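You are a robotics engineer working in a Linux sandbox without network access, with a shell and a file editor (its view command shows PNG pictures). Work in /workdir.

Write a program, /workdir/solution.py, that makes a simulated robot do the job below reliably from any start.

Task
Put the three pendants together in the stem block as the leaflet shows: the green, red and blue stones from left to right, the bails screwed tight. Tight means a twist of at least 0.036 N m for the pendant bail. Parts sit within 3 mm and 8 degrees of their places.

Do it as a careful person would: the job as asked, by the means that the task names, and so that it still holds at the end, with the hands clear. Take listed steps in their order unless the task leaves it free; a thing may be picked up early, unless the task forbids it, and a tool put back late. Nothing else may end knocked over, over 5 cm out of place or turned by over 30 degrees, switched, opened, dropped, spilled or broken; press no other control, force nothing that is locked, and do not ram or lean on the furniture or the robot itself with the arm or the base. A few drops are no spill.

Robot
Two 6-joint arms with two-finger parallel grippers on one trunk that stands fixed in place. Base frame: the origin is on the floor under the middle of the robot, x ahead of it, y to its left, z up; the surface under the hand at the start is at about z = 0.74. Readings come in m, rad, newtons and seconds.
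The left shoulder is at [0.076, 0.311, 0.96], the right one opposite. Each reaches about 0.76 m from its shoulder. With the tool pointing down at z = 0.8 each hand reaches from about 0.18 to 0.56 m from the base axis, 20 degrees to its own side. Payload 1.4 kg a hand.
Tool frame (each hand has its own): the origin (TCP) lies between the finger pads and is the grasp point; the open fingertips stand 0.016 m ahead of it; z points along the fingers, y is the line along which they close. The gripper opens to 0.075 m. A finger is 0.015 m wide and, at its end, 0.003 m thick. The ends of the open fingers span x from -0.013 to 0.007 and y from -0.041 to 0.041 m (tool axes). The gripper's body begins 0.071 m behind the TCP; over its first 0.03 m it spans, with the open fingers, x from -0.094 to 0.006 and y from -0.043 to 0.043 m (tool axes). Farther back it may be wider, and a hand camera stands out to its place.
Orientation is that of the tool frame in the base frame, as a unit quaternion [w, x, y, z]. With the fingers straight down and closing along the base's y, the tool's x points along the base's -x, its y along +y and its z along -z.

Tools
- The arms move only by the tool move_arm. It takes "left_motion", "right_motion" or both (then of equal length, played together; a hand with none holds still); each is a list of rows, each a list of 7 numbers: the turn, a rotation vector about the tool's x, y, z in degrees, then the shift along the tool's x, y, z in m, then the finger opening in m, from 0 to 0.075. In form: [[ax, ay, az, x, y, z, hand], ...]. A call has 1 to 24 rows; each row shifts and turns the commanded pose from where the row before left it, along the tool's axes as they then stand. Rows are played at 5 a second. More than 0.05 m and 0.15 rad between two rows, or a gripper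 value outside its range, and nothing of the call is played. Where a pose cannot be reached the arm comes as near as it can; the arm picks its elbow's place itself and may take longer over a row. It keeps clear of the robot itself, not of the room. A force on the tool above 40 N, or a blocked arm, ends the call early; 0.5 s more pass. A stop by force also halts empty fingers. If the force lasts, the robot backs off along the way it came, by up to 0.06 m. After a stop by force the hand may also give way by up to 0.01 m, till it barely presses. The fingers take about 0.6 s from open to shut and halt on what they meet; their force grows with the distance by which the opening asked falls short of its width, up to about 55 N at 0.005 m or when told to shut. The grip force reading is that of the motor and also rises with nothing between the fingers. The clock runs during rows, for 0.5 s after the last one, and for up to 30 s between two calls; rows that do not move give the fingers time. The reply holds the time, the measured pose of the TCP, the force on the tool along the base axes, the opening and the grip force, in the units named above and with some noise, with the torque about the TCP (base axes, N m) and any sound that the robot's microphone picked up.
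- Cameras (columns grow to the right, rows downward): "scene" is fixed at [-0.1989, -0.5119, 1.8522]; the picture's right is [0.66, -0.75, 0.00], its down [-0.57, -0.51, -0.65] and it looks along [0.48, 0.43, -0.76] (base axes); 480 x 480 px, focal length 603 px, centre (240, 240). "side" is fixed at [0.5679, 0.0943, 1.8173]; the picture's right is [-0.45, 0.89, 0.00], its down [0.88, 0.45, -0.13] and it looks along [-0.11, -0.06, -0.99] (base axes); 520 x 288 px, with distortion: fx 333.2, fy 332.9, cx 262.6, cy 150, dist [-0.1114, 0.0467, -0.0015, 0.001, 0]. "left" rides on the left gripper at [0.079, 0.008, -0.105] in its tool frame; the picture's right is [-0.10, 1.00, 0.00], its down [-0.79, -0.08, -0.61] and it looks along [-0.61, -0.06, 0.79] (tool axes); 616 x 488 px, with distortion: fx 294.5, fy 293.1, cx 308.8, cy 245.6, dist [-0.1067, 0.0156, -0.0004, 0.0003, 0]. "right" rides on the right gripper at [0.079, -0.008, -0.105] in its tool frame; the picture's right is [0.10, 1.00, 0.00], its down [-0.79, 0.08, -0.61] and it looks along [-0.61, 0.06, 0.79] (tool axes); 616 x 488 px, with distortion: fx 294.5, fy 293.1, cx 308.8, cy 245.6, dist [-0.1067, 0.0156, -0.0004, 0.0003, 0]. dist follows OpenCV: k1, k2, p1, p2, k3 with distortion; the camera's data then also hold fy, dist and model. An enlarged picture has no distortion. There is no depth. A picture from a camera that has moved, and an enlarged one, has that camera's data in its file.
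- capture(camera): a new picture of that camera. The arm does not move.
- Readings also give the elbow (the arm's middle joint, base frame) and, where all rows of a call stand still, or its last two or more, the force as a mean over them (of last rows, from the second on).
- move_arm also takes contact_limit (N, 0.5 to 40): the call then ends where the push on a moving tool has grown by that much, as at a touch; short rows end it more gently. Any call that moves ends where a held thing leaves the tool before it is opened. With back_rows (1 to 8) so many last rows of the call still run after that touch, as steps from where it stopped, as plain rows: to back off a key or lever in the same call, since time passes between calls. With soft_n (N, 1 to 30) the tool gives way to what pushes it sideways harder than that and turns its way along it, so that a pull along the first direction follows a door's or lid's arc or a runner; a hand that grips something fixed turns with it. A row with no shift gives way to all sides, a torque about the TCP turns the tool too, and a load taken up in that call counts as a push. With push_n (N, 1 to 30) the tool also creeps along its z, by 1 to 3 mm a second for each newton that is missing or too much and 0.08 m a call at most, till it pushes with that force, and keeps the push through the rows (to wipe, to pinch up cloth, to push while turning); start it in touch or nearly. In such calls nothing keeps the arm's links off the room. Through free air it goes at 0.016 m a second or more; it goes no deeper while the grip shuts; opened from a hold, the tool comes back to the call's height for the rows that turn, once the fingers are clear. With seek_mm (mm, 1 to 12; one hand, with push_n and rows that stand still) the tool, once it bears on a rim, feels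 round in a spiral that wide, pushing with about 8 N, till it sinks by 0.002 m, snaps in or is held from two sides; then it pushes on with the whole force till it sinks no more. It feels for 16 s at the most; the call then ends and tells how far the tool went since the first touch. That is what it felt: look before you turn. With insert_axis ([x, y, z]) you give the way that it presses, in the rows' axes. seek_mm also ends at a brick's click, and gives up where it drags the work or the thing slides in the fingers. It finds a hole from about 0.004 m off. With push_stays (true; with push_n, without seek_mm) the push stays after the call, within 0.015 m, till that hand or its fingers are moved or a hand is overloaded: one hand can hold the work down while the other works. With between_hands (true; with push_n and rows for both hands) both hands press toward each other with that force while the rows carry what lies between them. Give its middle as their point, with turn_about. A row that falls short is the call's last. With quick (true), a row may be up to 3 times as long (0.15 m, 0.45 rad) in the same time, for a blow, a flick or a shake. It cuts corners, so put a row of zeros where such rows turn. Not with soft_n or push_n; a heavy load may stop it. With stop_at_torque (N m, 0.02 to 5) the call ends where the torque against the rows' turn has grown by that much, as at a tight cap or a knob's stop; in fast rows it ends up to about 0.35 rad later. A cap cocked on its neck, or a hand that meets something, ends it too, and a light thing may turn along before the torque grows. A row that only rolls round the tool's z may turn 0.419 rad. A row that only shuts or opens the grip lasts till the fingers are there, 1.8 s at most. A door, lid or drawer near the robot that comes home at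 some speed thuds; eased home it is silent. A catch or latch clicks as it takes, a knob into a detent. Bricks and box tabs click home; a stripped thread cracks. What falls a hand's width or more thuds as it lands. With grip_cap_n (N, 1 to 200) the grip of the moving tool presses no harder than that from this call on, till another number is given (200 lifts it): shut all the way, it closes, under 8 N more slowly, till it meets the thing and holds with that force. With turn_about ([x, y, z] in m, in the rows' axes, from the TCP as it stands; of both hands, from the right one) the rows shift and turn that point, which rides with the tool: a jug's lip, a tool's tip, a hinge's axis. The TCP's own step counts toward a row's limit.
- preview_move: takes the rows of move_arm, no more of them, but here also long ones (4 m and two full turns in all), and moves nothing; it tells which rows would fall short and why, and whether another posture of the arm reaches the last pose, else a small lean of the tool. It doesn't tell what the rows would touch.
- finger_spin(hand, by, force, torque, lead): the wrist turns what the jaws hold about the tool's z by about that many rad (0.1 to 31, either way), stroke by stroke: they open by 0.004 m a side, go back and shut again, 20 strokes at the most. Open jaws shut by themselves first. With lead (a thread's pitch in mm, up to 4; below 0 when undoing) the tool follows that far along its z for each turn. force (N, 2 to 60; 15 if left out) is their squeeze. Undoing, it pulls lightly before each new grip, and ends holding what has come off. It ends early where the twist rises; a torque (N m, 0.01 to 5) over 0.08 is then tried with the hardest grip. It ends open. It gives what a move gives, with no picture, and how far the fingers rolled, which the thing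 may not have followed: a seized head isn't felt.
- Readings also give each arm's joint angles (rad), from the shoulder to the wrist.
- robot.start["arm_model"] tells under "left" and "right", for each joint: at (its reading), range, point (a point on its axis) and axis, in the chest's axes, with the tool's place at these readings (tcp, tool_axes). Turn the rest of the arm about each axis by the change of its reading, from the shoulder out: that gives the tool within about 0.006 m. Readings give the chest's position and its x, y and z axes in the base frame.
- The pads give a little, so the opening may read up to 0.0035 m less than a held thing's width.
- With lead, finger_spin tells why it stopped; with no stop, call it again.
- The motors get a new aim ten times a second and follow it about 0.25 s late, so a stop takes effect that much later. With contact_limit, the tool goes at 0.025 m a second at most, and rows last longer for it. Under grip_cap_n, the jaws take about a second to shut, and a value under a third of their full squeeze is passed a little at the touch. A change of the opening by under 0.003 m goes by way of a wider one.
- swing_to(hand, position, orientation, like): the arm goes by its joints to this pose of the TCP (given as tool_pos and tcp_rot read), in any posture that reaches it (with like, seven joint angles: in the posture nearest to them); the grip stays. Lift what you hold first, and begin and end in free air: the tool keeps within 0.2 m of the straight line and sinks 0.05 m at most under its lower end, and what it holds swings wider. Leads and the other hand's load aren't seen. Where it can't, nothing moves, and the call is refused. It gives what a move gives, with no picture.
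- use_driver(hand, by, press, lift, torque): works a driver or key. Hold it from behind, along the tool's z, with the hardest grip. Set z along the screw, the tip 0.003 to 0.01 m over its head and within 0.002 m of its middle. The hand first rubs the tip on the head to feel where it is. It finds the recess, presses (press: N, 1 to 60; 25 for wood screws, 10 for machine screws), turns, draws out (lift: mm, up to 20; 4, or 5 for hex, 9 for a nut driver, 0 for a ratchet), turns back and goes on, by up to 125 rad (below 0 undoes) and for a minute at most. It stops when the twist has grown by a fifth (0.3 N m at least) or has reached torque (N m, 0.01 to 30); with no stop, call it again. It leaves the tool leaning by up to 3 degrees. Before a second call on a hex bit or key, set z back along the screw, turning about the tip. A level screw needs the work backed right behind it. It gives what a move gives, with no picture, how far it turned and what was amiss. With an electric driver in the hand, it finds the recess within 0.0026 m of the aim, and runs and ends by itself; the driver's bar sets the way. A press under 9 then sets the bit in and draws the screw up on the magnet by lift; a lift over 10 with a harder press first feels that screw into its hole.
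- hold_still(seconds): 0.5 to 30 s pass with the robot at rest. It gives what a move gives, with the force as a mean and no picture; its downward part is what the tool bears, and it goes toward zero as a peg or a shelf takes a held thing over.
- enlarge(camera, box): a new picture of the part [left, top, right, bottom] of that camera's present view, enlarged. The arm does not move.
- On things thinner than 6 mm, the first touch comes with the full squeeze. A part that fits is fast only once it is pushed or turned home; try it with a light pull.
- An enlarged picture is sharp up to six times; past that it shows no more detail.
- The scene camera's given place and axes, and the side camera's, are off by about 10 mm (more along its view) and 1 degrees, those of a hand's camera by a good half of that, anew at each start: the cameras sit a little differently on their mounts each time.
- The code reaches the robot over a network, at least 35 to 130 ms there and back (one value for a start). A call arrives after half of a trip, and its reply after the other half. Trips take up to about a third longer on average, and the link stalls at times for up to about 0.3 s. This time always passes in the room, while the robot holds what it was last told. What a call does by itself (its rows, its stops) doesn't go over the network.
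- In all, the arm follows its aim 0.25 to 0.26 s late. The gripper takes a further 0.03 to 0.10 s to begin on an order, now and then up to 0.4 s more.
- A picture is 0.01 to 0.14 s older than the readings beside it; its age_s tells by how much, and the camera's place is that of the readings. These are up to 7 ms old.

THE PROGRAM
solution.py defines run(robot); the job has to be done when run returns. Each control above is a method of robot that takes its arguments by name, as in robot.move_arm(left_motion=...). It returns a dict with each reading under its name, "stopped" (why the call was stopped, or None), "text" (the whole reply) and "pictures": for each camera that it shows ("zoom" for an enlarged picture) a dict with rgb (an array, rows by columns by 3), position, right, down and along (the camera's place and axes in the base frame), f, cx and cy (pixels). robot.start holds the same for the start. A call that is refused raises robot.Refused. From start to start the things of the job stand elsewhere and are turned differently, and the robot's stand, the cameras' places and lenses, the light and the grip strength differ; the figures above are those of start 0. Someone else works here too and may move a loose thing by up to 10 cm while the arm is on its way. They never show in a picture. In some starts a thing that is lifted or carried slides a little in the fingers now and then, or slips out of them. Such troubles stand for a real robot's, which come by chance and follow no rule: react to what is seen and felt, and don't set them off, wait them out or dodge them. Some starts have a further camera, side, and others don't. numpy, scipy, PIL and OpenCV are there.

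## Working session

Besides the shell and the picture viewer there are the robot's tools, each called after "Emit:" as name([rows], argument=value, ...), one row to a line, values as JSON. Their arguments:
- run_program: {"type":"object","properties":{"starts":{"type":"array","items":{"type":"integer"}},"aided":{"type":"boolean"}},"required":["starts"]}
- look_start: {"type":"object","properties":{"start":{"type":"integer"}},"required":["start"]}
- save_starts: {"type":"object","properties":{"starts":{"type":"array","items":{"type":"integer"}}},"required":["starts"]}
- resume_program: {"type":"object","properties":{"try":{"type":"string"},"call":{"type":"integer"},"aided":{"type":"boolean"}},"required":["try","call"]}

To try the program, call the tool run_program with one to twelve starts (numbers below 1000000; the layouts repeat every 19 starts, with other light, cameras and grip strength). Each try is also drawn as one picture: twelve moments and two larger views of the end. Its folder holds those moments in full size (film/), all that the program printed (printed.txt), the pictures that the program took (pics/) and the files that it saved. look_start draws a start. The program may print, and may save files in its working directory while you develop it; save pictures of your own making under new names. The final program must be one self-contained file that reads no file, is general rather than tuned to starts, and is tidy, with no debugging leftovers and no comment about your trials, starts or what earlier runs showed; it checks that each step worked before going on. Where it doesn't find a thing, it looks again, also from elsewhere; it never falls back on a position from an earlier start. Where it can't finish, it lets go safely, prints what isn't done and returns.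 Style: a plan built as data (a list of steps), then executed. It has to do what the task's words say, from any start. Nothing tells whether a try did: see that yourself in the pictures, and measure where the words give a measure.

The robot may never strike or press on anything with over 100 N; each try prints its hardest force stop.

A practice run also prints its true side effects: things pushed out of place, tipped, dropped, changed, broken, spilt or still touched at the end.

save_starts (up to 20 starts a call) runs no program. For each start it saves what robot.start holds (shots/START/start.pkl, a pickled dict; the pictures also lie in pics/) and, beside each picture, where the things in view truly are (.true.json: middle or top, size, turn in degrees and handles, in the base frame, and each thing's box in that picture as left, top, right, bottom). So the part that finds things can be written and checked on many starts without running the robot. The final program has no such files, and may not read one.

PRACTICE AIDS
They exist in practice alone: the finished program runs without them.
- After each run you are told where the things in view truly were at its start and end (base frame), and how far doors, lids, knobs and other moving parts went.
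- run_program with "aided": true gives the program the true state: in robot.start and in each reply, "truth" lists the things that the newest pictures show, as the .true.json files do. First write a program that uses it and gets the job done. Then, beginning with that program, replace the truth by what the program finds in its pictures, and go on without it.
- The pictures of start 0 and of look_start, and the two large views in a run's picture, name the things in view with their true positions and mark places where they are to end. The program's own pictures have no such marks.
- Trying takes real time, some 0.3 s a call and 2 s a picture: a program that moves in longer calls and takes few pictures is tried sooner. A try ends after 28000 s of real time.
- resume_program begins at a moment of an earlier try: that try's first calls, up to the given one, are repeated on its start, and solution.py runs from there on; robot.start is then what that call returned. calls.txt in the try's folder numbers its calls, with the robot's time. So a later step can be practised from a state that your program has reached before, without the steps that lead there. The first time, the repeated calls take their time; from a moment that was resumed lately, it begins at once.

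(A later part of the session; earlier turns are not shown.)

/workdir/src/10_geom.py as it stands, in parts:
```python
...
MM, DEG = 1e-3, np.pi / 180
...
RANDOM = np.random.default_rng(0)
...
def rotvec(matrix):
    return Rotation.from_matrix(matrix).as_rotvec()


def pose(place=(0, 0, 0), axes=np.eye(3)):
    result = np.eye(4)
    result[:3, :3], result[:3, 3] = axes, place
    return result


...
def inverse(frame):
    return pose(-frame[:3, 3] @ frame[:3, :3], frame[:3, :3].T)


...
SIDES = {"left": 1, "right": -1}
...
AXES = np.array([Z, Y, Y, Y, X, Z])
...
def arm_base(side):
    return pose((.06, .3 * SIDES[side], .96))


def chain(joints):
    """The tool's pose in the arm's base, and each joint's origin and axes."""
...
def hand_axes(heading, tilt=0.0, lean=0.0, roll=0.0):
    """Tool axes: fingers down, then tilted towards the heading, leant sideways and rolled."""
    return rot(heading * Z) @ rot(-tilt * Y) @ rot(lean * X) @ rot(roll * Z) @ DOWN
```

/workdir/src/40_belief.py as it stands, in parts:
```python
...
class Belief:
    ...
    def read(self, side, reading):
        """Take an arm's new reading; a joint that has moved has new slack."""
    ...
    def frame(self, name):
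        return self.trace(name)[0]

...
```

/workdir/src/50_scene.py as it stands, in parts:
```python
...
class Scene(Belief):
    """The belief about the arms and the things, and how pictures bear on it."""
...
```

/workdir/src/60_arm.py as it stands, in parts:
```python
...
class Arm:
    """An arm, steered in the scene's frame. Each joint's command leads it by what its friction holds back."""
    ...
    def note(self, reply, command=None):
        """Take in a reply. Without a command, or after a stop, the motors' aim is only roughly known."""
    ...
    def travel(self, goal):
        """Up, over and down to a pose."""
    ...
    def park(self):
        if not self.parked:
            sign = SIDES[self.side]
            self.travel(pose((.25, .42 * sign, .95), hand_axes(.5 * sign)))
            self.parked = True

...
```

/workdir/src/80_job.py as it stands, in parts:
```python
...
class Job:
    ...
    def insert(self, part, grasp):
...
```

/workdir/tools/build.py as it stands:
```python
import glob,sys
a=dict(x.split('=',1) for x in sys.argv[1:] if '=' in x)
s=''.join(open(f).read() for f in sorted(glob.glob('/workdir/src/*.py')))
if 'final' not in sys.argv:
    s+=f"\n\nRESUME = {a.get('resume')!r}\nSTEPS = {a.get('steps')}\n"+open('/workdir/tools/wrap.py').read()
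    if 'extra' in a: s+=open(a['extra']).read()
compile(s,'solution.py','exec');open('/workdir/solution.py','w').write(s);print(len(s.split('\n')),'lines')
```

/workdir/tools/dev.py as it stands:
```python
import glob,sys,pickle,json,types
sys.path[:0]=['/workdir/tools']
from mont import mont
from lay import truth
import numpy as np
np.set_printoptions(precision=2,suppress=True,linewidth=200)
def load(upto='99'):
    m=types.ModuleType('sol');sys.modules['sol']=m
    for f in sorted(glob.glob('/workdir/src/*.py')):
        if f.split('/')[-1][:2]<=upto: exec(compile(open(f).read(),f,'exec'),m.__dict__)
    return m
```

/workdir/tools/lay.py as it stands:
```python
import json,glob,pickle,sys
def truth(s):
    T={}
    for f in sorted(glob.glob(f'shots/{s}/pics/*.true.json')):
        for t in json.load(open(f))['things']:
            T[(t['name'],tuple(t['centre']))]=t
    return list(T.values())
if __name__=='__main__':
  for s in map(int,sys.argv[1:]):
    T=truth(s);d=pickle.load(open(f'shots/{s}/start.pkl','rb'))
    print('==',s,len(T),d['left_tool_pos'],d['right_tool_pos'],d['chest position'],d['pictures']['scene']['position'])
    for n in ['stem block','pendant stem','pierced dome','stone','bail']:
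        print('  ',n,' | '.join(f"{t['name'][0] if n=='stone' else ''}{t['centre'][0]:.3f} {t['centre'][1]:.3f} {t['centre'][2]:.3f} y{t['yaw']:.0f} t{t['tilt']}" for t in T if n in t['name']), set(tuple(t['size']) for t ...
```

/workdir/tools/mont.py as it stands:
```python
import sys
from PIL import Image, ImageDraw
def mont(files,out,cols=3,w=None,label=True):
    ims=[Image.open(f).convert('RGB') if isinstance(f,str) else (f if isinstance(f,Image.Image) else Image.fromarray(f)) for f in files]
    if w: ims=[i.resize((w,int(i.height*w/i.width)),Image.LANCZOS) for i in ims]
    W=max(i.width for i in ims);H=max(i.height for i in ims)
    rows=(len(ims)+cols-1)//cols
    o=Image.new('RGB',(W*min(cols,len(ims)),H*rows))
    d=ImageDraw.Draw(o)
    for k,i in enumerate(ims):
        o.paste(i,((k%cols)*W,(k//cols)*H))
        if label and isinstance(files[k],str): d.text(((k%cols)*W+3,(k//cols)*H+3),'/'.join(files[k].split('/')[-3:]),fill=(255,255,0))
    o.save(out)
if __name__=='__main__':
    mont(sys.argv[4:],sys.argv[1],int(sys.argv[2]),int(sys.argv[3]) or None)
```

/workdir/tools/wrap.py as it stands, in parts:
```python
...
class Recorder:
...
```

```bash
cd /workdir && awk '/STEP 1/{p=1} p' runs/013_start1/log.txt | grep -v "fit .* board\|fit block" | cut -c1-170 | head -150
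```

```text
  49 STEP 1 find the parts t 37.6
  50   travel r [ 250. -420.  950.] tilt 0 miss [2.2 0.7 0. ] w 75.1
  51   travel l [583.4 153.3 836.9] tilt 20 miss [-0.4 -3.2 -2.4] w 75.1
  52     fit green stone: sup 0.89 sur 0.2 d [ 0.2 -0.  -0.3] [ 0.7  0.1 -0.4] 
  52 identify green stone [585.8 152.7 750. ] True [591.  153.2 742.5] 2.4
  53   glide l miss [ 0.9 -0.2  3.3] [-0.1 -0.3 -0.1] z 95.3 lead [ -3  19 -22  16 -10  -4] F [-7.3, 1.6, -0.2]
  54   travel l [475.8 401.4 837. ] tilt 0 miss [-1.4  0.8 -2.9] w 75.1
  55     fit red stone: sup 0.85 sur 0.3 d [ 0.2  0.  -0.5] [-0.2  0.2  0.3] 
  55 identify red stone [475.4 401.3 750. ] True [481.3 403.  737.9] 1.9
  56   travel l [547.6 390.  837. ] tilt 10 miss [ 0.1 -4.8 -1.9] w 75.1
  57     fit blue stone: sup 0.83 sur 0.6 d [ 0.6  0.1 -1.1] [ 0.1  0.1 -0.7] 
  57 identify blue stone [548.6 390.2 750. ] True [555.7 390.5 740.6] 1.7
  58   glide l miss [-0.8 -0.4 -2.8] [ 0.1  0.2 -0.1] z 100.9 lead [-6 10 -8  7 -3 -5] F [-4.8, -0.4, -0.7]
  59   travel l [250. 420. 950.] tilt 0 miss [-0.3  2.   0.8] w 75.1
  60   travel r [ 509.7 -217.8  837. ] tilt 0 miss [ 0.1  1.6 -2.9] w 75.1
  61     fit left bail: sup 0.94 sur 0.1 d [ 0.1  0.  -0.2] [ 0.  -0.1  0. ] 
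  61 identify left bail [ 509.3 -217.9  750. ] True [ 502.8 -202.3  758.8] 0.4
  62   glide r miss [1.4 1.3 4.3] [ 0.2 -0.5 -0.1] z 93.7 lead [  4  14 -16  10   1   6] F [-4.5, -0.1, -0.5]
  63   travel r [ 455.  -232.2  837. ] tilt 0 miss [ 2.1 -1.1  3.7] w 75.1
  64     fit middle bail: sup 0.95 sur 0.3 d [ 0.2  0.1 -0.4] [-0.3  0.3  0. ] 
  64 identify middle bail [ 454.6 -232.3  750. ] True [ 450.1 -213.9  759.1] 1.0
  65   glide r miss [1.5 1.8 1.9] [ 0.1 -0.4  0.1] z 96.1 lead [ -2 -11 -11   5  -4   3] F [-1.1, -0.6, -0.8]
  66   travel r [ 504.6 -301.7  837. ] tilt 0 miss [ 0.7 -0.2 -2.2] w 75.1
  67     fit right bail: sup 0.90 sur 1.1 d [-0.   0.2  0. ] [-2.6 -2.4  2.7] 
  67 identify right bail [ 504.2 -301.7  750. ] True [ 496.3 -287.7  753.5] 37.5
  67 STEP 2 bring the block near t 79.2
  68   glide r miss [2.6 1.7 5.4] [ 0.1 -0.8 -0. ] z 92.6 lead [ -3  13 -26  17  -3  -5] F [-4.7, 1.0, -0.6]
  69   travel r [530.9   7.3 800.6] tilt 30 miss [-1.1  1.7 -3.2] w 70.0
  70    = block in None [532.6  10.8 740. ] axis [0. 0.] yaw -117.9
  71   glide r miss [ 0.5  1.8 -0.9] [0.  0.2 0.1] z 30.9 lead [ 4 23 -8  1  6  5] F [1.3, -0.5, 0.8]
  72   glide r miss [2.2 2.6 5.5] [ 0.4 -0.4  0.1] z 24.5 lead [  6  20 -23  14   6   5] F [-8.8, -5.6, 0.5]
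  73   glide r miss [ 3.6 -2.1  4.1] [ 0.3 -0.4 -0.4] z 25.9 lead [  2  16 -29  18   6   5] F [-4.1, -2.4, 0.6]
  74   glide r miss [-0.4 -2.7 -3.2] [ 0.2  0.  -0.4] z 33.2 lead [ -5  16 -17   9   6   3] F [-4.8, -2.7, 0.5]
  75   glide r miss [-1.3 -0.6 -2.3] [ 0.  -0.2 -0.2] z 32.3 lead [ -4  20 -17  12   2   3] F [-2.9, -0.2, 0.2]
  76   glide r miss [-0.6 -0.  -0.4] [ 0.2 -0.5 -0.1] z 30.4 lead [ -4  19 -13  10   5   3] F [-0.7, -0.4, 1.4]
  77    = block in None [532.6  10.8 740. ] axis [0. 0.] yaw -117.9
  78   glide r miss [0.7 2.9 0.7] [ 0.3 -0.4 -0. ] z 9.3 lead [ -2  17   7 -14   5   3] F [-0.6, 0.8, 1.3]
  79   glide r miss [0.5 1.4 0.8] [ 0.  -0.2 -0.2] z 9.2 lead [ -4  17   5 -17  15   3] F [0.5, 0.3, 2.0]
  80   glide r miss [0.3 1.7 1.1] [-0.5 -0.4 -0.2] z 8.9 lead [ -2  17   2 -18  13   3] F [2.7, 1.1, 3.0]
  81   glide r miss [-2.8 -3.  -0.7] [-1.3  0.5 -0.5] z 10.7 lead [  2  17 -11   3   9   3] F [-5.4, -3.4, 0.9]
  82   glide r miss [0.3 1.  0.7] [-0.  -0.2 -0.3] z 9.3 lead [ 5 15 -9  2 -7  1] F [-2.8, -2.4, 0.8]
  83   glide r miss [-0.9  0.8  0.4] [-0.1 -0.1 -0.3] z 9.6 lead [  7  12  -5   0 -10   1] F [-4.8, -3.0, 1.0]
  84   grip r (0,) -> 55.1 55.5
  85   glide r miss [-12.    0.7  -0.6] [-1.   1.7  0.2] z 9.9 lead [ 13 -18  20  27  -3   5] F [9.3, 2.5, 1.6]
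  86   glide r miss [-16.8   1.6  -1. ] [-0.8  2.6  1.1] z 10.4 lead [ 26 -23  15  91   8  -2] F [10.2, 1.7, -4.2]
  87   glide r miss [-10.4   5.3  -0.3] [0.4 1.7 1.9] z 9.6 lead [ 36 -24  12 119  37   8] F [8.9, 0.8, -4.6]
  88   glide r miss [-2.3  3.5 -0.6] [1.2 0.3 0.6] z 9.9 lead [ 36 -21  11 117  61   9] F [10.4, 1.8, -4.0]
  89   glide r miss [-11.3   0.5  -1.8] [-0.2  2.7 -0. ] z 11.2 lead [ 42 -21   7  35  79 -19] F [11.8, 1.5, -3.1]
  90   glide r miss [-6.  -4.1 -1.1] [-0.7  1.6  0.4] z 10.4 lead [ 39 -25  11  65  88 -14] F [9.6, 0.5, -4.2]
  91   glide r miss [-0.6 -5.6  0.1] [-0.9  0.4 -0.1] z 9.3 lead [ 35 -28  10  86  80  -6] F [11.2, 2.6, -5.6]
  92   glide r miss [-0.9 -4.7 -0. ] [-0.5  0.2 -1.2] z 9.4 lead [ 28 -32  14  98  80 -15] F [9.5, 3.8, -6.7]
  93   glide r miss [-9.3 -2.9 -1.8] [-0.1  3.   0.9] z 11.1 lead [ 21 -32   6  44  32 -11] F [9.8, 3.2, -5.4]
  94   glide r miss [-8.1 -0.1 -0.7] [-0.4  1.4  1.2] z 10.1 lead [ 26 -35   8  72  48  -1] F [10.0, 3.2, -7.2]
  95   glide r miss [-2.6  1.  -0.2] [0.1 0.4 0.5] z 9.5 lead [ 29 -35   9  77  56   1] F [5.9, 0.7, -4.7]
  96   glide r miss [-1.8  0.9 -0.3] [ 0.5 -0.2 -0.6] z 9.6 lead [ 32 -35   9  79  58  -1] F [6.6, 2.3, -7.7]
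  97   glide r miss [-5.2 -1.5 -1.2] [-0.5  1.5 -0.7] z 10.6 lead [ 30 -34   5  19  74 -18] F [7.3, 1.0, -5.1]
  98   glide r miss [-2.3 -2.9 -1.1] [-1.   0.5 -0. ] z 10.5 lead [ 29 -32   2  44  74 -14] F [7.8, 0.7, -7.6]
  99   glide r miss [ 0.6 -3.8  0.1] [-0.6  0.1  0.3] z 9.3 lead [ 23 -34   6  59  74  16] F [5.7, 3.2, -6.5]
 100   glide r miss [ 4.7 -3.4 -0.4] [-0.5  0.1 -1.4] z 9.8 lead [ 12 -30  -2  69  66   5] F [5.8, 5.5, -9.2]
 101   glide r miss [ 0.1 -1.5 -0.6] [-0.2 -0.4  1. ] z 9.9 lead [ 12 -30  -1  74  63  26] F [3.5, 1.5, -7.1]
 102   glide r miss [-8.9 -2.6 -1.5] [-1.3  1.5 -0.2] z 10.8 lead [ 20 -32   8  26  68  12] F [9.3, 5.7, -9.9]
 104   grip r (0.07,) -> 70.0 0.0
 105   glide r miss [0.5 0.7 1.9] [-0.1  0.1  0.2] z 97.8 lead [ -3  -8 -18  17   3  -2] F [1.1, -0.3, -2.1]
 106    = block in None [325.  13. 740.] axis [0. 0.] yaw -95.3
 106 STEP 3 fit the left stem t 131.7
 108   travel r [ 250. -420.  950.] tilt 0 miss [ 1.6 -0.5  0.9] w 70.0
 109   travel l [589.3 342.4 821. ] tilt 15 miss [-0.5 -4.  -4.6] w 26.5
 110     fit left stem: sup 0.77 sur 1.8 d [ 0.6  0.4 -0.2] [ 0.2 -2.3 -0.5] 
 110    = left stem in left board [-70.3  65.5  34. ] axis [ 0.2 -2.3] yaw -0.5
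 111   glide l miss [ 0.8 -0.7 -0.4] [ 0.3 -0.1 -0.1] z 45.6 lead [ -5  13  15 -15  -6  -6] F [1.0, 0.3, 1.2]
 112   glide l miss [1.6 0.6 1.7] [ 0.3 -0.3  0. ] z 43.6 lead [ -5  11  13 -18  -6  -6] F [-1.9, 0.5, 0.1]
 113   glide l miss [0.1 2.2 4.4] [0.3 0.1 0.7] z 40.8 lead [ -3 -12   4  -6  -4  -8] F [0.7, 0.2, -0.3]
 114   glide l miss [0.7 0.6 4.5] [ 0.1 -0.   0.6] z 40.7 lead [  4 -23  12  -6  -6  -6] F [1.6, -0.9, -1.9]
 115   glide l miss [0.8 0.5 1.1] [0.2 0.1 0.6] z 44.2 lead [  4 -27  16 -11  -4  -6] F [5.5, -0.2, -1.1]
 116   glide l miss [ 0.4  0.3 -0.7] [0.1 0.4 0.6] z 46.0 lead [  5 -22   9  -8  -6  -6] F [4.6, -0.1, -0.7]
 117     fit left stem: sup 0.77 sur 1.2 d [ 0.  -0.  -0.1] [-0.2 -0.  -0.2] 
 117    = left stem in left board [-70.3  65.5  33.9] axis [ 0.  -2.3] yaw -0.7
 118   glide l miss [ 1.7  0.1 -0.2] [ 0.3 -0.2  0.6] z 29.4 lead [ 4 18 -5 -1 -4 -6] F [1.2, 0.2, -0.3]
 119   glide l miss [-0.1 -0.1  2.2] [ 0.3 -0.1  0.6] z 27.0 lead [ 4 10 -1 -3 -4 -6] F [-6.9, -0.7, -0.3]
 120   glide l miss [0.7 0.  1.7] [ 0.3 -0.4  0.6] z 27.5 lead [  4  10 -15  11  -4  -6] F [-5.5, -0.4, -0.5]
 121   glide l miss [ 0.1 -0.  -1.8] [ 0.3 -0.3  0.6] z 31.0 lead [  4  10 -10   4  -4  -6] F [-5.3, -0.5, 0.1]
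 122   glide l miss [-1.8 -0.2 -2.7] [0.2 0.  0.6] z 31.8 lead [ 4 15 -9  6 -4 -6] F [-2.8, -1.3, 0.5]
 123   glide l miss [ 0.1 -1.4 -1. ] [ 0.4 -0.4  0.4] z 30.2 lead [ 2 16 -7  4 -3 -6] F [-2.1, -0.7, 0.3]
 124     fit left stem: sup 0.82 sur 0.7 d [ 0.  0. -0.] [-0.  -0.  -0.2] 
 124    = left stem in left board [-70.3  65.5  33.9] axis [-0.  -2.3] yaw -0.9
 125   grip l (0, 15) -> 11.3 20.0
 126   glide l miss [1.6 0.4 3. ] [ 0.2 -0.6  0. ] z 65.7 lead [  2 -18   0  -3  -3  -6] F [-2.4, 0.1, -1.7]
 127     fit left stem: sup 0.89 sur 3.3 d [-0.7 -0.1 -1.4] [-0.8 -3.8 -0.7] 
 127    = left stem in ('left', 'tool') [ 1.3 -0.1  8.5] axis [-8.4  0.4] yaw -89.2
 128   glide l miss [ -3.6  -0.  -13.9] [-0.2  1.7 -0.1] z 112.2 lead [ 4  1  3  0 -6 -6] F [-7.0, -1.0, -2.0]
 129   travel l [331.7  82.8 821.6] tilt 8 miss [ 0.8 -0.5 -2.3] w 11.5
 130     fit left stem: sup 0.96 sur 2.6 d [-0.  0.  0.] [ 0.1  0.1 -0.8] 
 130    = left stem in ('left', 'tool') [ 1.3 -0.1  8.5] axis [-8.5  0.3] yaw -88.3
 131   glide l miss [-0.4 -0.1 -0.8] [ 0.1  0.1 -0.1] z 32.8 lead [ -5  16   6 -10   9   6] F [0.6, 0.6, 0.9]
 132   glide l miss [0.1 0.8 0. ] [ 0.2  0.1 -0.1] z 32.0 lead [-4 17  4 -7  9  4] F [0.1, 0.7, 1.6]
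 133   glide l miss [0.7 0.3 1.3] [ 0.  -0.1 -0.1] z 30.7 lead [-4 13  9 -7 12  4] F [0.1, 1.0, 1.3]
 134   glide l miss [ 0.2 -0.2  1.2] [-0.1  0.1 -0.1] z 30.8 lead [ -4 -12  10  -7  12   4] F [2.5, -1.8, -1.0]
 135   glide l miss [ 0.5 -0.4 -0.3] [-0.   0.2 -0.1] z 32.3 lead [ -4 -10   7  -7  12   4] F [3.2, -2.8, -0.8]
 136   glide l miss [ 0.5 -0.5 -0.2] [-0.   0.2 -0.1] z 32.2 lead [ -4 -10  10 -12  12   4] F [2.3, -1.8, -0.8]
 137     fit left stem: sup 0.96 sur 1.6 d [0. 0. 0.] [ 0.   0.1 -0.3] 
 137    = left stem in ('left', 'tool') [ 1.3 -0.1  8.5] axis [-8.6  0.3] yaw -88.0
 138   glide l miss [-0.2 -0.5 -2.1] [-0.2  0.4 -0.2] z 27.1 lead [ -2  18   4 -10   7   5] F [0.3, 0.0, 0.5]
 139   glide l miss [0.4 0.  1.2] [-0.3  0.2 -0.2] z 23.8 lead [-3 15  4 -9  7  3] F [-0.2, 0.9, 0.1]
 140   glide l miss [ 0.2 -0.4  1.8] [-0.4  0.3 -0.2] z 23.2 lead [ -3 -13   7  -6   6   3] F [2.9, -1.4, -1.1]
 141   glide l miss [-0.8  0.2 -0.1] [-0.2  0.6 -0.3] z 25.1 lead [ -4 -13  10  -6   6   3] F [2.7, -2.8, -0.6]
 142   glide l miss [ 1.4 -0.3 -0.1] [-0.3  0.4 -0.1] z 25.1 lead [ -2 -11   7  -8   6   3] F [1.9, -1.6, -1.3]
 143   glide l miss [ 1.1  0.1 -0.1] [-0.2  0.5 -0.1] z 25.1 lead [ -2 -11   9 -12  10   3] F [1.4, -0.9, -1.2]
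 144     fit left stem: sup 0.93 sur 1.0 d [-0.  0.  0.] [ 0.   0.  -0.2] 
 144    = left stem in ('left', 'tool') [ 1.4 -0.1  8.4] axis [-8.6  0.3] yaw -87.9
 145   glide l miss [ 1.7 -0.9  0.7] [-0.5  0.4  0.1] z 21.3 lead [ -2  10   4 -12   9   3] F [1.1, -0.3, 0.5]
 146   glide l miss [-2.   2.  -0.3] [-0.1  0.8  0.1] z 22.3 lead [ -2   7   0 -11  11   3] F [-2.5, 1.7, 0.5]
 147   glide l miss [-0.1 -0.3 -0.4] [-0.9  0.6  0.2] z 22.4 lead [0 9 0 4 6 3] F [-0.1, 2.3, -0.1]
 148   glide l miss [ 0.5 -1.9 -0.5] [-1.1  0.3 -0.2] z 22.5 lead [-2  9 -6 -5  6  4] F [-1.6, 1.5, 0.4]
 149   glide l miss [-1.2 -0.4 -0.5] [-0.9  0.5 -0.3] z 22.5 lead [-2 10 -4 -7 -8  3] F [-1.2, 1.0, -0.1]
 150   glide l miss [0.3 0.2 0. ] [-0.9  0.4 -0.1] z 22.0 lead [  0  10   8  -8 -11   3] F [1.5, 0.3, 1.3]
 151     fit left stem: sup 0.95 sur 0.8 d [-0.1  0.   0.1] [-0.  -0.  -0.1] 
 151    = left stem in ('left', 'tool') [ 1.4 -0.1  8.3] axis [-8.5  0.3] yaw -87.8
 152   glide l miss [ 0.7  0.1 -0.1] [-0.4  0.  -0.2] z 22.1 lead [-2 10  8 -8 -6  3] F [1.1, -1.0, 1.3]
 153   glide l miss [ 0.8 -0.4  0.1] [-0.5 -0.  -0.3] z 21.9 lead [ 3 10  7 -9 -6  3] F [-0.4, 0.1, 0.6]
 154   glide l miss [ 1.  -0.1  0.1] [-0.5  0.  -0.2] z 21.9 lead [  6  10   7 -12 -11   3] F [0.1, 0.7, 0.8]
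 155   glide l miss [0.1 0.7 0.1] [ 0.  -0.1 -0.4] z 21.9 lead [  6  10   7 -11  -8   3] F [-0.4, -0.5, 1.7]
 156   glide l miss [-0.4 -0.4  0.4] [ 0.  -0.1 -0.6] z 21.6 lead [ 5 10  7 -9 -8  3] F [-1.6, 1.2, 0.8]
 157   glide l miss [-0.2 -0.6  1. ] [-0.  -0.2 -0.7] z 21.0 lead [  5 -11   9  -9 -11   1] F [1.9, -1.2, -0.1]
 158     fit left stem: sup 0.97 sur 0.7 d [-0.  0.  0.] [ 0. -0. -0.] 
 158    = left stem in ('left', 'tool') [ 1.5 -0.   8.3] axis [-8.5  0.3] yaw -87.7
 159   glide l miss [ 0.7 -0.2  0.6] [-0.  -0.2 -0.6] z 21.4 lead [  5 -13  10 -11 -11   1] F [0.9, -1.5, -0.6]
 160   glide l miss [0.3 0.7 0.2] [ 0.3 -0.  -0.6] z 21.8 lead [  6 -11   5  -5  -9   1] F [2.6, -1.7, -1.5]
 161   glide l miss [1.4 0.8 0.2] [ 0.4 -0.3 -0.2] z 21.8 lead [  6 -12   5  -7  -5  -7] F [0.5, -1.5, -0.6]
 162   glide l miss [-0.6 -0.8  0.2] [ 0.4 -0.2 -0.4] z 21.8 lead [  4 -12   5  -8  -5 -11] F [0.3, -1.6, -0.9]
 163   glide l miss [-1.6 -0.3 -0.4] [ 0.6  0.1 -0.1] z 22.4 lead [  4 -11   5  -5 -11 -10] F [2.6, -1.7, -1.1]
 164   glide l miss [ 0.2  0.3 -0.1] [ 0.6 -0.2  0.4] z 22.1 lead [  6 -11   8  -5 -13  -6] F [2.4, -1.9, -0.9]
 165   glide l miss [ 0.5 -0.6 -3.6] [ 0.6 -0.3  0.3] z 19.6 lead [  5  21   4 -12 -11  -6] F [-0.2, 0.8, 4.0]
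 166     fit left stem: sup 0.98 sur 0.4 d [-0.  0.  0.] [-0. -0. -0.] 
 166    = left stem in ('left', 'tool') [ 1.5 -0.   8.3] axis [-8.5  0.3] yaw -87.7
 167   glide l miss [-1.2  0.6 -8.5] [ 0.7 -0.1  0.3] z 17.5 lead [  5  44   8 -29 -12  -6] F [-3.6, 1.5, 7.9]
 168     fit left stem: sup 0.86 sur 0.3 d [-0.  0.  0.] [-0.  0.  0.] 
 168    = left stem in ('left', 'tool') [ 1.5 -0.   8.2] axis [-8.5  0.3] yaw -87.7
 169   grip l (np.float64(0.02),) -> 20.5 0.0
 170   glide l miss [ 0.6 -0.3  0.7] [ 0.2 -0.5 -0.1] z 79.2 lead [  2 -12  -6   1  -7  -4] F [0.1, -0.6, -1.9]
 171     fit left stem: sup 0.48 sur 1.9 d [ 0.1  0.2 -0.3] [-1.9  2.9  1.1] REJ
 171    = left stem in block [-70.   0.  33.] axis [0. 0.] yaw -0.3
 171 STEP 6 fit the left lower dome t 216.7
 172   glide l miss [ 1.2  0.5 -1. ] [ 0.2 -0.   0.1] z 99.0 lead [  4  -9 -12   6  -5  -4] F [-0.7, -0.9, -2.4]
 173   travel l [523.2 342.2 820.4] tilt 25 miss [-0.7 -1.3 -4.8] w 54.5
 174     fit left lower dome: sup 0.89 sur 0.6 d [ 0.3  0.3 -0.1] [-0.1 -0.1 -0.3] 
 174    = left lower dome in left board [-70.3   0.3  25.5] axis [-0.1 -0.1] yaw -0.3
 175   glide l miss [ 2.6 -0.9  1.7] [-0.3 -0.1 -0.2] z 43.6 lead [ 4 16  2 -7 -7 -8] F [0.1, -0.9, 1.7]
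 176   glide l miss [ 0.8 -0.3  2.3] [-0.1 -0.   0. ] z 42.9 lead [ 4 11 -8 -7 -9 -6] F [-4.0, -1.0, 1.1]
 177   glide l miss [ 0.6  1.5 -0.5] [ 0.1 -0.5  0.3] z 45.8 lead [ 6 11 -4 -2 -8 -5] F [-4.4, -0.1, -0.8]
 178   glide l miss [ 0.6  0.8 -0.3] [ 0.1 -0.6  0.2] z 45.6 lead [  7  12  -3 -10  -8  -5] F [-3.7, -0.7, 0.3]
```

View /workdir/runs/013_start1/film.png

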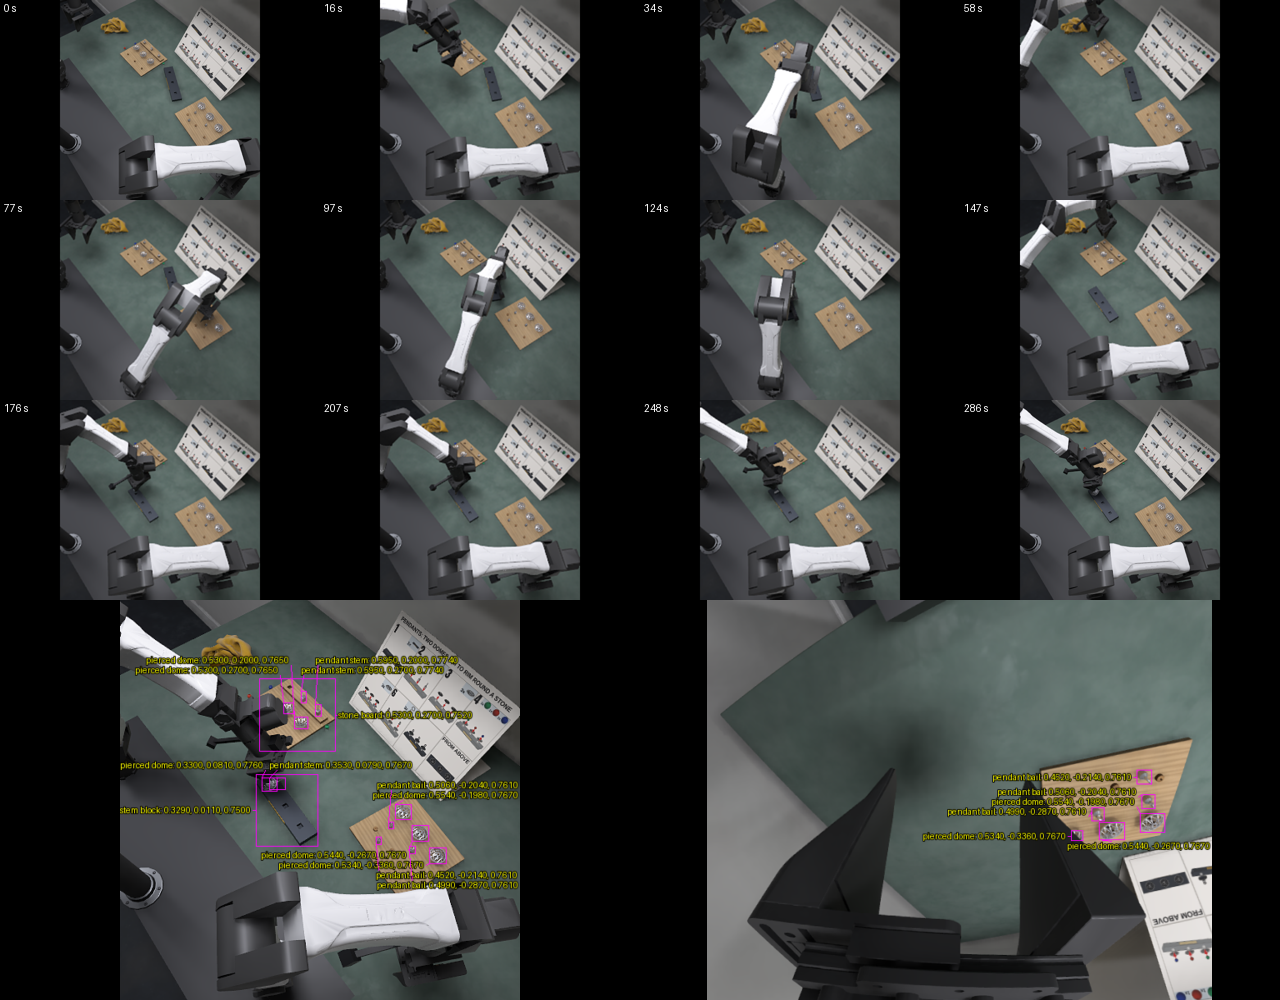

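```bash
cd /workdir && cat > tmp/fric.py <<'E'

def run(robot):
    rec=Recorder(robot);sc=Scene();arms=[Arm(rec,sc,s) for s in SIDES];D=[]
    for a in arms: a.park()
    a=arms[0]
    a.travel(pose((.32,.05,.86),hand_axes(-.75,15*DEG)))
    def do(tag,cmds,rest=1):
        # one row per command
        path=[chain(c)[0] for c in [a.command,*cmds]]
        steps=[inverse(h)@t for h,t in itertools.pairwise(path)]+rest*[np.eye(4)]
        rows=[np.r_[rotvec(s[:3,:3])/DEG,s[:3,3],a.opening].tolist() for s in steps]
        r=rec.move_arm(left_motion=rows);a.note(r,cmds[-1]);D.append((tag,cmds[-1].copy(),a.reading.joints,np.array(r['left_tool_pos']),r['t']))
    try:
        E=np.eye(6)*1e-3
        for j in (1,2,3,4,0):
            do(('zero',j),[a.reading.joints])
            for s in (1,-1):
                for k in range(30): do(('step',j,s),[a.command+s*E[j]*(2 if j in(1,2) else 1.5)],0)
                for k in range(2): do(('wait',j,s),[a.command],5)
                do(('zero',j),[a.reading.joints])
        c0=a.command.copy();sg=np.array([1,1,-1,1,1,1])*1e-3
        for n in (1,3,8):
            for k in range(8):
                do(('ramp',n),list(np.linspace(a.command,c0+sg*(-1)**k*RANDOM.uniform(22,45,6),n+1)[1:]))
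        for k in range(10):
            c=c0+RANDOM.uniform(-10,10,6)*1e-3
            do(('dither',),[c+sg*np.array([14,32,24,26,22,18])*(-1)**i*(1-i/18) for i in range(19)])
    finally: pickle.dump(D,open('fric.pkl','wb'))
E
python tools/build.py extra=tmp/fric.py
```

```text
1398 lines
```

Emit:
run_program(starts=[1,2])

```text
start 1: the program crashed; ended at 293 s after 342 calls; force stops 0; side effects: none; picture: runs/014_start1/film.png
truly, at the start (base frame, m): stem block middle [0.535, 0.009, 0.75], turned -118.0 degrees; pendant stem middle [0.595, 0.34, 0.774], turned -90.0 degrees; pierced dome middle [0.53, 0.34, 0.765], turned -90.0 degrees; green stone bead middle [0.591, 0.152, 0.746], turned 122.0 degrees; pierced dome middle [0.554, -0.198, 0.767], turned -98.0 degrees; pendant stem middle [0.595, 0.27, 0.774], turned -90.0 degrees; pierced dome middle [0.53, 0.27, 0.765], turned -90.0 degrees; red stone bead middle [0.481, 0.4, 0.746], turned 105.0 degrees; pierced dome middle [0.544, -0.267, 0.767], turned -98.0 degrees; pendant stem middle [0.595, 0.2, 0.774], turned -90.0 degrees; pierced dome middle [0.53, 0.2, 0.765], turned -90.0 degrees; blue stone bead middle [0.555, 0.388, 0.746], turned -13.0 degrees; pierced dome middle [0.534, -0.336, 0.767], turned -98.0 degrees; pendant bail middle [0.506, -0.204, 0.761], turned 8.0 degrees; pendant bail middle [0.452, -0.214, 0.761], turned 30.0 degrees; pendant bail middle [0.499, -0.287, 0.761], turned -120.0 degrees
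truly, at the end (base frame, m): stem block middle [0.535, 0.009, 0.75], turned -118.0 degrees; pendant stem middle [0.595, 0.34, 0.774], turned -90.0 degrees; pierced dome middle [0.53, 0.34, 0.765], turned -90.0 degrees; pierced dome middle [0.554, -0.198, 0.767], turned -98.0 degrees; pendant stem middle [0.595, 0.27, 0.774], turned -90.0 degrees; pierced dome middle [0.53, 0.27, 0.765], turned -90.0 degrees; red stone bead middle [0.481, 0.4, 0.746], turned 105.0 degrees; pierced dome middle [0.544, -0.267, 0.767], turned -98.0 degrees; pendant stem middle [0.595, 0.2, 0.774], turned -90.0 degrees; pierced dome middle [0.53, 0.2, 0.765], turned -90.0 degrees; blue stone bead middle [0.555, 0.388, 0.746], turned -13.0 degrees; pierced dome middle [0.534, -0.336, 0.767], turned -98.0 degrees; pendant bail middle [0.506, -0.204, 0.761], turned 8.0 degrees; pendant bail middle [0.452, -0.214, 0.761], turned 30.0 degrees; pendant bail middle [0.499, -0.287, 0.761], turned -120.0 degrees; stone board middle [0.53, 0.27, 0.752], turned -90.0 degrees
Traceback (most recent call last):
  File "solution.py", line 1393, in run
    do(('ramp',n),list(np.linspace(a.command,c0+sg*(-1)**k*RANDOM.uniform(22,45,6),n+1)[1:]))
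    ~~^^^^^^^^^^^^^^^^^^^^^^^^^^^^^^^^^^^^^^^^^^^^^^^^^^^^^^^^^^^^^^^^^^^^^^^^^^^^^^^^^^^^^^^
  File "solution.py", line 1381, in do
    r=rec.move_arm(left_motion=rows);a.note(r,cmds[-1]);D.append((tag,cmds[-1].copy(),a.reading.joints,np.array(r['left_tool_pos']),r['t']))
  File "solution.py", line 1290, in call
    try: r = getattr(s._r, n)(**k)
             ~~~~~~~~~~~~~~~~^^^^^
Refused: row 1 steps farther than a row can; nothing moved

start 2: the program crashed; ended at 296 s after 342 calls; force stops 0; side effects: none; picture: runs/014_start2/film.png
truly, at the start (base frame, m): stem block middle [0.493, 0.011, 0.75], turned -84.0 degrees; pendant stem middle [0.595, 0.34, 0.774], turned -90.0 degrees; pierced dome middle [0.53, 0.34, 0.765], turned -90.0 degrees; green stone bead middle [0.619, 0.135, 0.746], turned 34.0 degrees; pierced dome middle [0.563, -0.178, 0.767], turned -88.0 degrees; pendant stem middle [0.595, 0.27, 0.774], turned -90.0 degrees; pierced dome middle [0.53, 0.27, 0.765], turned -90.0 degrees; red stone bead middle [0.429, 0.094, 0.746], turned 46.0 degrees; pierced dome middle [0.565, -0.248, 0.767], turned -88.0 degrees; pendant stem middle [0.595, 0.2, 0.774], turned -90.0 degrees; pierced dome middle [0.53, 0.2, 0.765], turned -90.0 degrees; blue stone bead middle [0.416, 0.228, 0.746], turned -115.0 degrees; pierced dome middle [0.567, -0.318, 0.767], turned -88.0 degrees; pendant bail middle [0.444, -0.119, 0.746], turned 0.0 degrees; pendant bail middle [0.373, -0.208, 0.752], turned 165.0 degrees; pendant bail middle [0.377, -0.28, 0.752], turned 37.0 degrees
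truly, at the end (base frame, m): stem block middle [0.493, 0.011, 0.75], turned -84.0 degrees; pendant stem middle [0.595, 0.34, 0.774], turned -90.0 degrees; pierced dome middle [0.53, 0.34, 0.765], turned -90.0 degrees; green stone bead middle [0.619, 0.135, 0.746], turned 34.0 degrees; pierced dome middle [0.563, -0.178, 0.767], turned -88.0 degrees; pendant stem middle [0.595, 0.27, 0.774], turned -90.0 degrees; pierced dome middle [0.53, 0.27, 0.765], turned -90.0 degrees; red stone bead middle [0.429, 0.094, 0.746], turned 46.0 degrees; pierced dome middle [0.565, -0.248, 0.767], turned -88.0 degrees; pendant stem middle [0.595, 0.2, 0.774], turned -90.0 degrees; pierced dome middle [0.53, 0.2, 0.765], turned -90.0 degrees; blue stone bead middle [0.416, 0.228, 0.746], turned -115.0 degrees; pierced dome middle [0.567, -0.318, 0.767], turned -88.0 degrees; pendant bail middle [0.444, -0.119, 0.746], turned 0.0 degrees; pendant bail middle [0.373, -0.208, 0.752], turned 165.0 degrees; pendant bail middle [0.377, -0.28, 0.752], turned 37.0 degrees
Traceback (most recent call last):
  File "solution.py", line 1393, in run
    do(('ramp',n),list(np.linspace(a.command,c0+sg*(-1)**k*RANDOM.uniform(22,45,6),n+1)[1:]))
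    ~~^^^^^^^^^^^^^^^^^^^^^^^^^^^^^^^^^^^^^^^^^^^^^^^^^^^^^^^^^^^^^^^^^^^^^^^^^^^^^^^^^^^^^^^
  File "solution.py", line 1381, in do
    r=rec.move_arm(left_motion=rows);a.note(r,cmds[-1]);D.append((tag,cmds[-1].copy(),a.reading.joints,np.array(r['left_tool_pos']),r['t']))
  File "solution.py", line 1290, in call
    try: r = getattr(s._r, n)(**k)
             ~~~~~~~~~~~~~~~~^^^^^
Refused: row 1 steps farther than a row can; nothing moved
```

```bash
cd /workdir && cat > tmp/f1.py <<'E'
import sys;sys.path.insert(0,'tools')
from dev import *
S=load('20')
for f in sys.argv[1:]:
  D=pickle.load(open(f'runs/{f}/fric.pkl','rb'));last=None
  for k,(tag,c,q,p,t) in enumerate(D):
    if tag[0]=='zero': c0,q0,p0=c,q,p;continue
    if tag[0] in('step','wait'):
        j=tag[1];T,o,R=S.chain(q);d=np.cross(R[j]@S.AXES[j],T[:3,3]-o[j]);x=(p-D[k-1][3])@d/(d@d)
        if tag!=last: print('\n'+str(tag) if tag[0]=='step' else f'| lead {(c-q)[j]*1e3:.0f}',end=' ')
        print(f'{x*1e3*tag[2]:.1f}'.replace('-0.0','.').replace('0.0','.'),end=' ');last=tag
    else: print('\n',tag,((c-q)*1e3).round(0),end='')
  print()
E
python tmp/f1.py 014_start1 014_start2
```

```text
('step', 1, 1) . 0.3 -0.1 0.6 . 0.6 . 6.6 0.6 2.4 0.3 . 6.3 0.2 -0.2 1.0 0.3 8.8 . 0.3 0.5 6.3 . 0.1 1.1 7.8 0.1 0.3 0.5 5.3 | lead 13 0.6 0.1 
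('step', 1, -1) 0.3 0.2 . 0.5 -0.3 0.3 . 6.5 -0.1 . 1.5 6.4 -0.3 1.1 0.3 8.0 1.4 -0.3 0.6 2.6 3.7 0.6 -0.3 2.5 . 1.7 0.3 7.1 0.3 3.9 | lead -13 0.3 0.3 
('step', 2, 1) 0.2 1.4 . 1.8 -0.1 0.5 6.0 3.6 0.2 1.1 0.1 1.9 5.1 4.7 -0.1 0.8 . 2.3 5.1 3.6 0.3 5.3 -0.1 0.4 0.8 0.1 2.4 3.0 3.3 0.1 | lead 4 0.3 0.3 
('step', 2, -1) -0.2 0.7 . . 2.3 0.3 0.3 3.6 0.8 5.5 0.4 3.6 0.4 2.0 5.1 0.3 1.1 4.3 3.2 1.7 -0.1 0.1 3.4 1.7 2.6 3.4 0.8 . 2.8 5.9 | lead -4 0.3 0.4 
('step', 3, 1) . 0.1 5.2 -0.6 . . 1.0 1.1 . 0.3 . 12.4 0.1 . . . 0.3 1.2 . . 12.8 -0.3 . 0.6 -0.1 1.8 . 0.3 1.5 0.8 | lead 8 2.6 0.6 
('step', 3, -1) 0.3 . . 2.1 0.3 . . 0.2 0.3 1. . . . 0.3 . 8.4 -0.3 0.3 . . . 8.1 -0.3 0.9 0.6 0.3 . 11.8 . . | lead -7 . 0.6 
('step', 4, 1) . . 3.4 -3.0 1.3 . 0.9 . . 3.4 . . 6.4 . . . 2.5 1.7 3.0 . 5.5 . . . . . 9.3 . -0.4 . | lead 5 -0.4 . 
('step', 4, -1) . . 4.2 . 0.4 1.3 -0.8 2.1 . 0.8 . . . . 6.4 . . . 3.4 0.9 5.9 -1.7 0.9 . 1.7 . 0.9 8.5 -1.7 . | lead -9 . . 
('step', 0, 1) 1.4 . 0.8 . 1.6 0.8 . 0.8 3.1 . 1.6 3.9 . 0.8 0.2 3.5 0.2 1.6 0.2 3.9 . 1.6 1.6 1.2 1.6 0.8 1.9 1.4 1.0 0.4 | lead 9 0.4 0.2 
('step', 0, -1) 1.6 -0.4 1.2 . 0.6 1.9 -0.4 1.9 0.8 3.1 1.6 . 1.5 . 3.5 0.8 0.6 0.4 4.1 0.2 1.2 0.4 4.5 . 1.4 1.4 1.0 1.2 0.8 0.8 | lead -5 0.2 0.2 
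 ('ramp', 1) [ 2.  7. -9.  5. 13. 11.]

('step', 1, 1) . 0.3 -0.1 -0.5 1.3 1.7 . -0.1 6.6 . 0.4 2.5 0.3 0.3 5.5 2.9 . 0.6 6.5 0.3 . 0.3 4.2 1.9 . 2.6 6.6 0.9 0.1 2.4 | lead 18 0.3 0.4 
('step', 1, -1) -0.1 0.8 0.3 . 0.3 -0.7 0.3 0.6 2.3 6.1 -0.3 0.4 0.7 6.0 0.3 0.3 0.1 4.4 0.3 -0.3 6.0 0.6 3.3 . 0.9 4.8 0.9 0.3 3.6 0.9 | lead -15 0.3 0.4 
('step', 2, 1) -0.1 7.0 0.2 -0.2 1.5 3.9 -0.1 0.1 0.8 -0.1 3.4 -0.1 6.5 2.4 0.6 0.3 0.9 4.4 0.3 5.3 5.9 1.3 1.3 3.2 0.3 4.3 . 1.2 0.4 5.0 | lead -1 . 0.3 
('step', 2, -1) . 0.1 0.2 . 0.8 . 3.3 1.0 0.6 5.9 4.6 0.2 0.4 0.1 4.0 4.1 1.5 -0.1 0.9 3.8 5.0 0.2 0.8 0.1 0.3 5.9 0.8 . 0.3 8.1 | lead -6 0.4 0.4 
('step', 3, 1) . 0.3 . 2.7 . 0.3 . 8.9 0.3 . . . 6.7 5.3 1.1 . . 0.3 8.8 1.4 . . -0.1 . 9.0 1.8 . . 0.2 -0.3 | lead 5 0.3 0.3 
('step', 3, -1) . -0.3 . . -1.7 7.2 -0.3 . 0.3 . 2.0 -0.3 1.4 -0.1 3.6 0.6 4.0 -0.3 0.2 1.5 -0.3 1.4 . 11.4 -0.3 0.2 . 2.5 -0.3 0.3 | lead -12 0.3 0.3 
('step', 4, 1) . . . . -1.4 1.7 . 3.4 . 2.6 . . . -0.8 8.1 0.4 . . 2.6 . 2.1 . 4.7 2.1 . . 3.4 . . 0.9 | lead 7 1.7 . 
('step', 4, -1) 0.4 . . 0.4 2.1 . . 3.8 0.4 1.7 -0.4 . 0.4 0.9 0.8 . 2.5 5.5 . -0.4 1.7 . 3.4 -0.8 3.8 0.4 . . 7.2 0.9 | lead -9 . 0.4 
('step', 0, 1) . 1.6 1.6 -0.8 1.2 . 3.8 0.4 2.2 1.4 . 2.8 0.4 3.0 1.4 . 2.6 . 0.2 2.8 . 1.6 3.0 . 1.8 4.2 0.2 . 2.0 . | lead 6 0.2 0.2 
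('step', 0, -1) 0.2 -0.2 1.6 . 1.2 . 3.0 . 0.2 4.2 0.2 . . 3.4 3.8 0.4 0.2 3.0 2.0 -0.4 2.0 . 3.0 0.6 1.0 3.0 0.2 2.6 . . | lead -6 0.2 . 
 ('ramp', 1) [  5.  14. -16.   8.   7.   4.]
```

```bash
cd /workdir && python - <<'E'
s=open('tmp/fric.py').read()
a=s.index('        for j in (1,2,3,4,0):');b=s.index('    finally')
s=s[:a]+'''        T0=a.frame();c0=a.command.copy();sg=np.array([1,1,-1,1,1,1])*1e-3
        for n in (1,4):
            for k in range(14):
                o=RANDOM.uniform(-8,8,6)*1e-3
                do(('back',n),[c0+o-sg*25,c0+o-sg*50])
                do(('ramp',n),list(np.linspace(a.command,c0+o,n+1)[1:]))
        for k in range(12):
            c=c0+RANDOM.uniform(-10,10,6)*1e-3
            do(('dither',),[c+sg*np.array([14,32,24,26,22,18])*(-1)**i*(1-i/18) for i in range(19)])
        for j,amps in ((1,(12,16,20,24,28)),(3,(10,14,18,22,26)),(4,(10,14,18,22,26)),(0,(6,9,12,15))):
            for A in amps:
                for s in (1,1,1,-1,-1,-1):
                    q=a.reading.joints;do(('pulse',j,s,A),[q+s*A*E[j],q],0)
'''+s[b:]
open('tmp/fric.py','w').write(s)
E
python tools/build.py extra=tmp/fric.py
cat > tmp/f2.py <<'E'
import sys;sys.path.insert(0,'tools')
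from dev import *
S=load('20')
for f in sys.argv[1:]:
  D=pickle.load(open(f'runs/{f}/fric.pkl','rb'));last=None
  for g in dict.fromkeys(d[0] for d in D if d[0][0]!='pulse'):
    L=np.array([(c-q)*1e3 for tag,c,q,p,t in D if tag==g])[1:];P=np.array([(p-(S.arm_base('left')@S.chain(c)[0])[:3,3])*1e3 for tag,c,q,p,t in D if tag==g])[1:]
    print(g,'lead',L.mean(0).round(1),'sd',L.std(0).round(1),'pos sd',P.std(0))
  for k,(tag,c,q,p,t) in enumerate(D):
    if tag[0]=='pulse':
        j=tag[1];T,o,R=S.chain(q);d=np.cross(R[j]@S.AXES[j],T[:3,3]-o[j]);x=(p-D[k-1][3])@d/(d@d)
        if (j,tag[3])!=last: print('\n' if last is None or last[0]!=j else ' ',f'j{j+1} A{tag[3]}:',end=' ')
        print(f'{x*1e3*tag[2]:.1f}'.replace('-0.0','.').replace('0.0','.'),end=' ');last=(j,tag[3])
  print()
E
```

```text
1398 lines
```

Emit:
run_program(starts=[1,2])

```text
start 1: the program ran to its end; ended at 244 s after 187 calls; force stops 0; side effects: none; picture: runs/015_start1/film.png
truly, at the start (base frame, m): stem block middle [0.535, 0.009, 0.75], turned -118.0 degrees; pendant stem middle [0.595, 0.34, 0.774], turned -90.0 degrees; pierced dome middle [0.53, 0.34, 0.765], turned -90.0 degrees; green stone bead middle [0.591, 0.152, 0.746], turned 122.0 degrees; pierced dome middle [0.554, -0.198, 0.767], turned -98.0 degrees; pendant stem middle [0.595, 0.27, 0.774], turned -90.0 degrees; pierced dome middle [0.53, 0.27, 0.765], turned -90.0 degrees; red stone bead middle [0.481, 0.4, 0.746], turned 105.0 degrees; pierced dome middle [0.544, -0.267, 0.767], turned -98.0 degrees; pendant stem middle [0.595, 0.2, 0.774], turned -90.0 degrees; pierced dome middle [0.53, 0.2, 0.765], turned -90.0 degrees; blue stone bead middle [0.555, 0.388, 0.746], turned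 -13.0 degrees; pierced dome middle [0.534, -0.336, 0.767], turned -98.0 degrees; pendant bail middle [0.506, -0.204, 0.761], turned 8.0 degrees; pendant bail middle [0.452, -0.214, 0.761], turned 30.0 degrees; pendant bail middle [0.499, -0.287, 0.761], turned -120.0 degrees
truly, at the end (base frame, m): stem block middle [0.535, 0.009, 0.75], turned -118.0 degrees; pendant stem middle [0.595, 0.34, 0.774], turned -90.0 degrees; pierced dome middle [0.53, 0.34, 0.765], turned -90.0 degrees; pierced dome middle [0.554, -0.198, 0.767], turned -98.0 degrees; pendant stem middle [0.595, 0.27, 0.774], turned -90.0 degrees; pierced dome middle [0.53, 0.27, 0.765], turned -90.0 degrees; red stone bead middle [0.481, 0.4, 0.746], turned 105.0 degrees; pierced dome middle [0.544, -0.267, 0.767], turned -98.0 degrees; pendant stem middle [0.595, 0.2, 0.774], turned -90.0 degrees; pierced dome middle [0.53, 0.2, 0.765], turned -90.0 degrees; blue stone bead middle [0.555, 0.388, 0.746], turned -13.0 degrees; pierced dome middle [0.534, -0.336, 0.767], turned -98.0 degrees; pendant bail middle [0.506, -0.204, 0.761], turned 8.0 degrees; pendant bail middle [0.452, -0.214, 0.761], turned 30.0 degrees; pendant bail middle [0.499, -0.287, 0.761], turned -120.0 degrees; stone board middle [0.53, 0.27, 0.752], turned -90.0 degrees

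start 2: the program ran to its end; ended at 247 s after 187 calls; force stops 0; side effects: none; picture: runs/015_start2/film.png
truly, at the start (base frame, m): stem block middle [0.493, 0.011, 0.75], turned -84.0 degrees; pendant stem middle [0.595, 0.34, 0.774], turned -90.0 degrees; pierced dome middle [0.53, 0.34, 0.765], turned -90.0 degrees; green stone bead middle [0.619, 0.135, 0.746], turned 34.0 degrees; pierced dome middle [0.563, -0.178, 0.767], turned -88.0 degrees; pendant stem middle [0.595, 0.27, 0.774], turned -90.0 degrees; pierced dome middle [0.53, 0.27, 0.765], turned -90.0 degrees; red stone bead middle [0.429, 0.094, 0.746], turned 46.0 degrees; pierced dome middle [0.565, -0.248, 0.767], turned -88.0 degrees; pendant stem middle [0.595, 0.2, 0.774], turned -90.0 degrees; pierced dome middle [0.53, 0.2, 0.765], turned -90.0 degrees; blue stone bead middle [0.416, 0.228, 0.746], turned -115.0 degrees; pierced dome middle [0.567, -0.318, 0.767], turned -88.0 degrees; pendant bail middle [0.444, -0.119, 0.746], turned 0.0 degrees; pendant bail middle [0.373, -0.208, 0.752], turned 165.0 degrees; pendant bail middle [0.377, -0.28, 0.752], turned 37.0 degrees
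truly, at the end (base frame, m): stem block middle [0.493, 0.011, 0.75], turned -84.0 degrees; pendant stem middle [0.595, 0.34, 0.774], turned -90.0 degrees; pierced dome middle [0.53, 0.34, 0.765], turned -90.0 degrees; green stone bead middle [0.619, 0.135, 0.746], turned 34.0 degrees; pierced dome middle [0.563, -0.178, 0.767], turned -88.0 degrees; pendant stem middle [0.595, 0.27, 0.774], turned -90.0 degrees; pierced dome middle [0.53, 0.27, 0.765], turned -90.0 degrees; red stone bead middle [0.429, 0.094, 0.746], turned 46.0 degrees; pierced dome middle [0.565, -0.248, 0.767], turned -88.0 degrees; pendant stem middle [0.595, 0.2, 0.774], turned -90.0 degrees; pierced dome middle [0.53, 0.2, 0.765], turned -90.0 degrees; blue stone bead middle [0.416, 0.228, 0.746], turned -115.0 degrees; pierced dome middle [0.567, -0.318, 0.767], turned -88.0 degrees; pendant bail middle [0.444, -0.119, 0.746], turned 0.0 degrees; pendant bail middle [0.373, -0.208, 0.752], turned 165.0 degrees; pendant bail middle [0.377, -0.28, 0.752], turned 37.0 degrees
```

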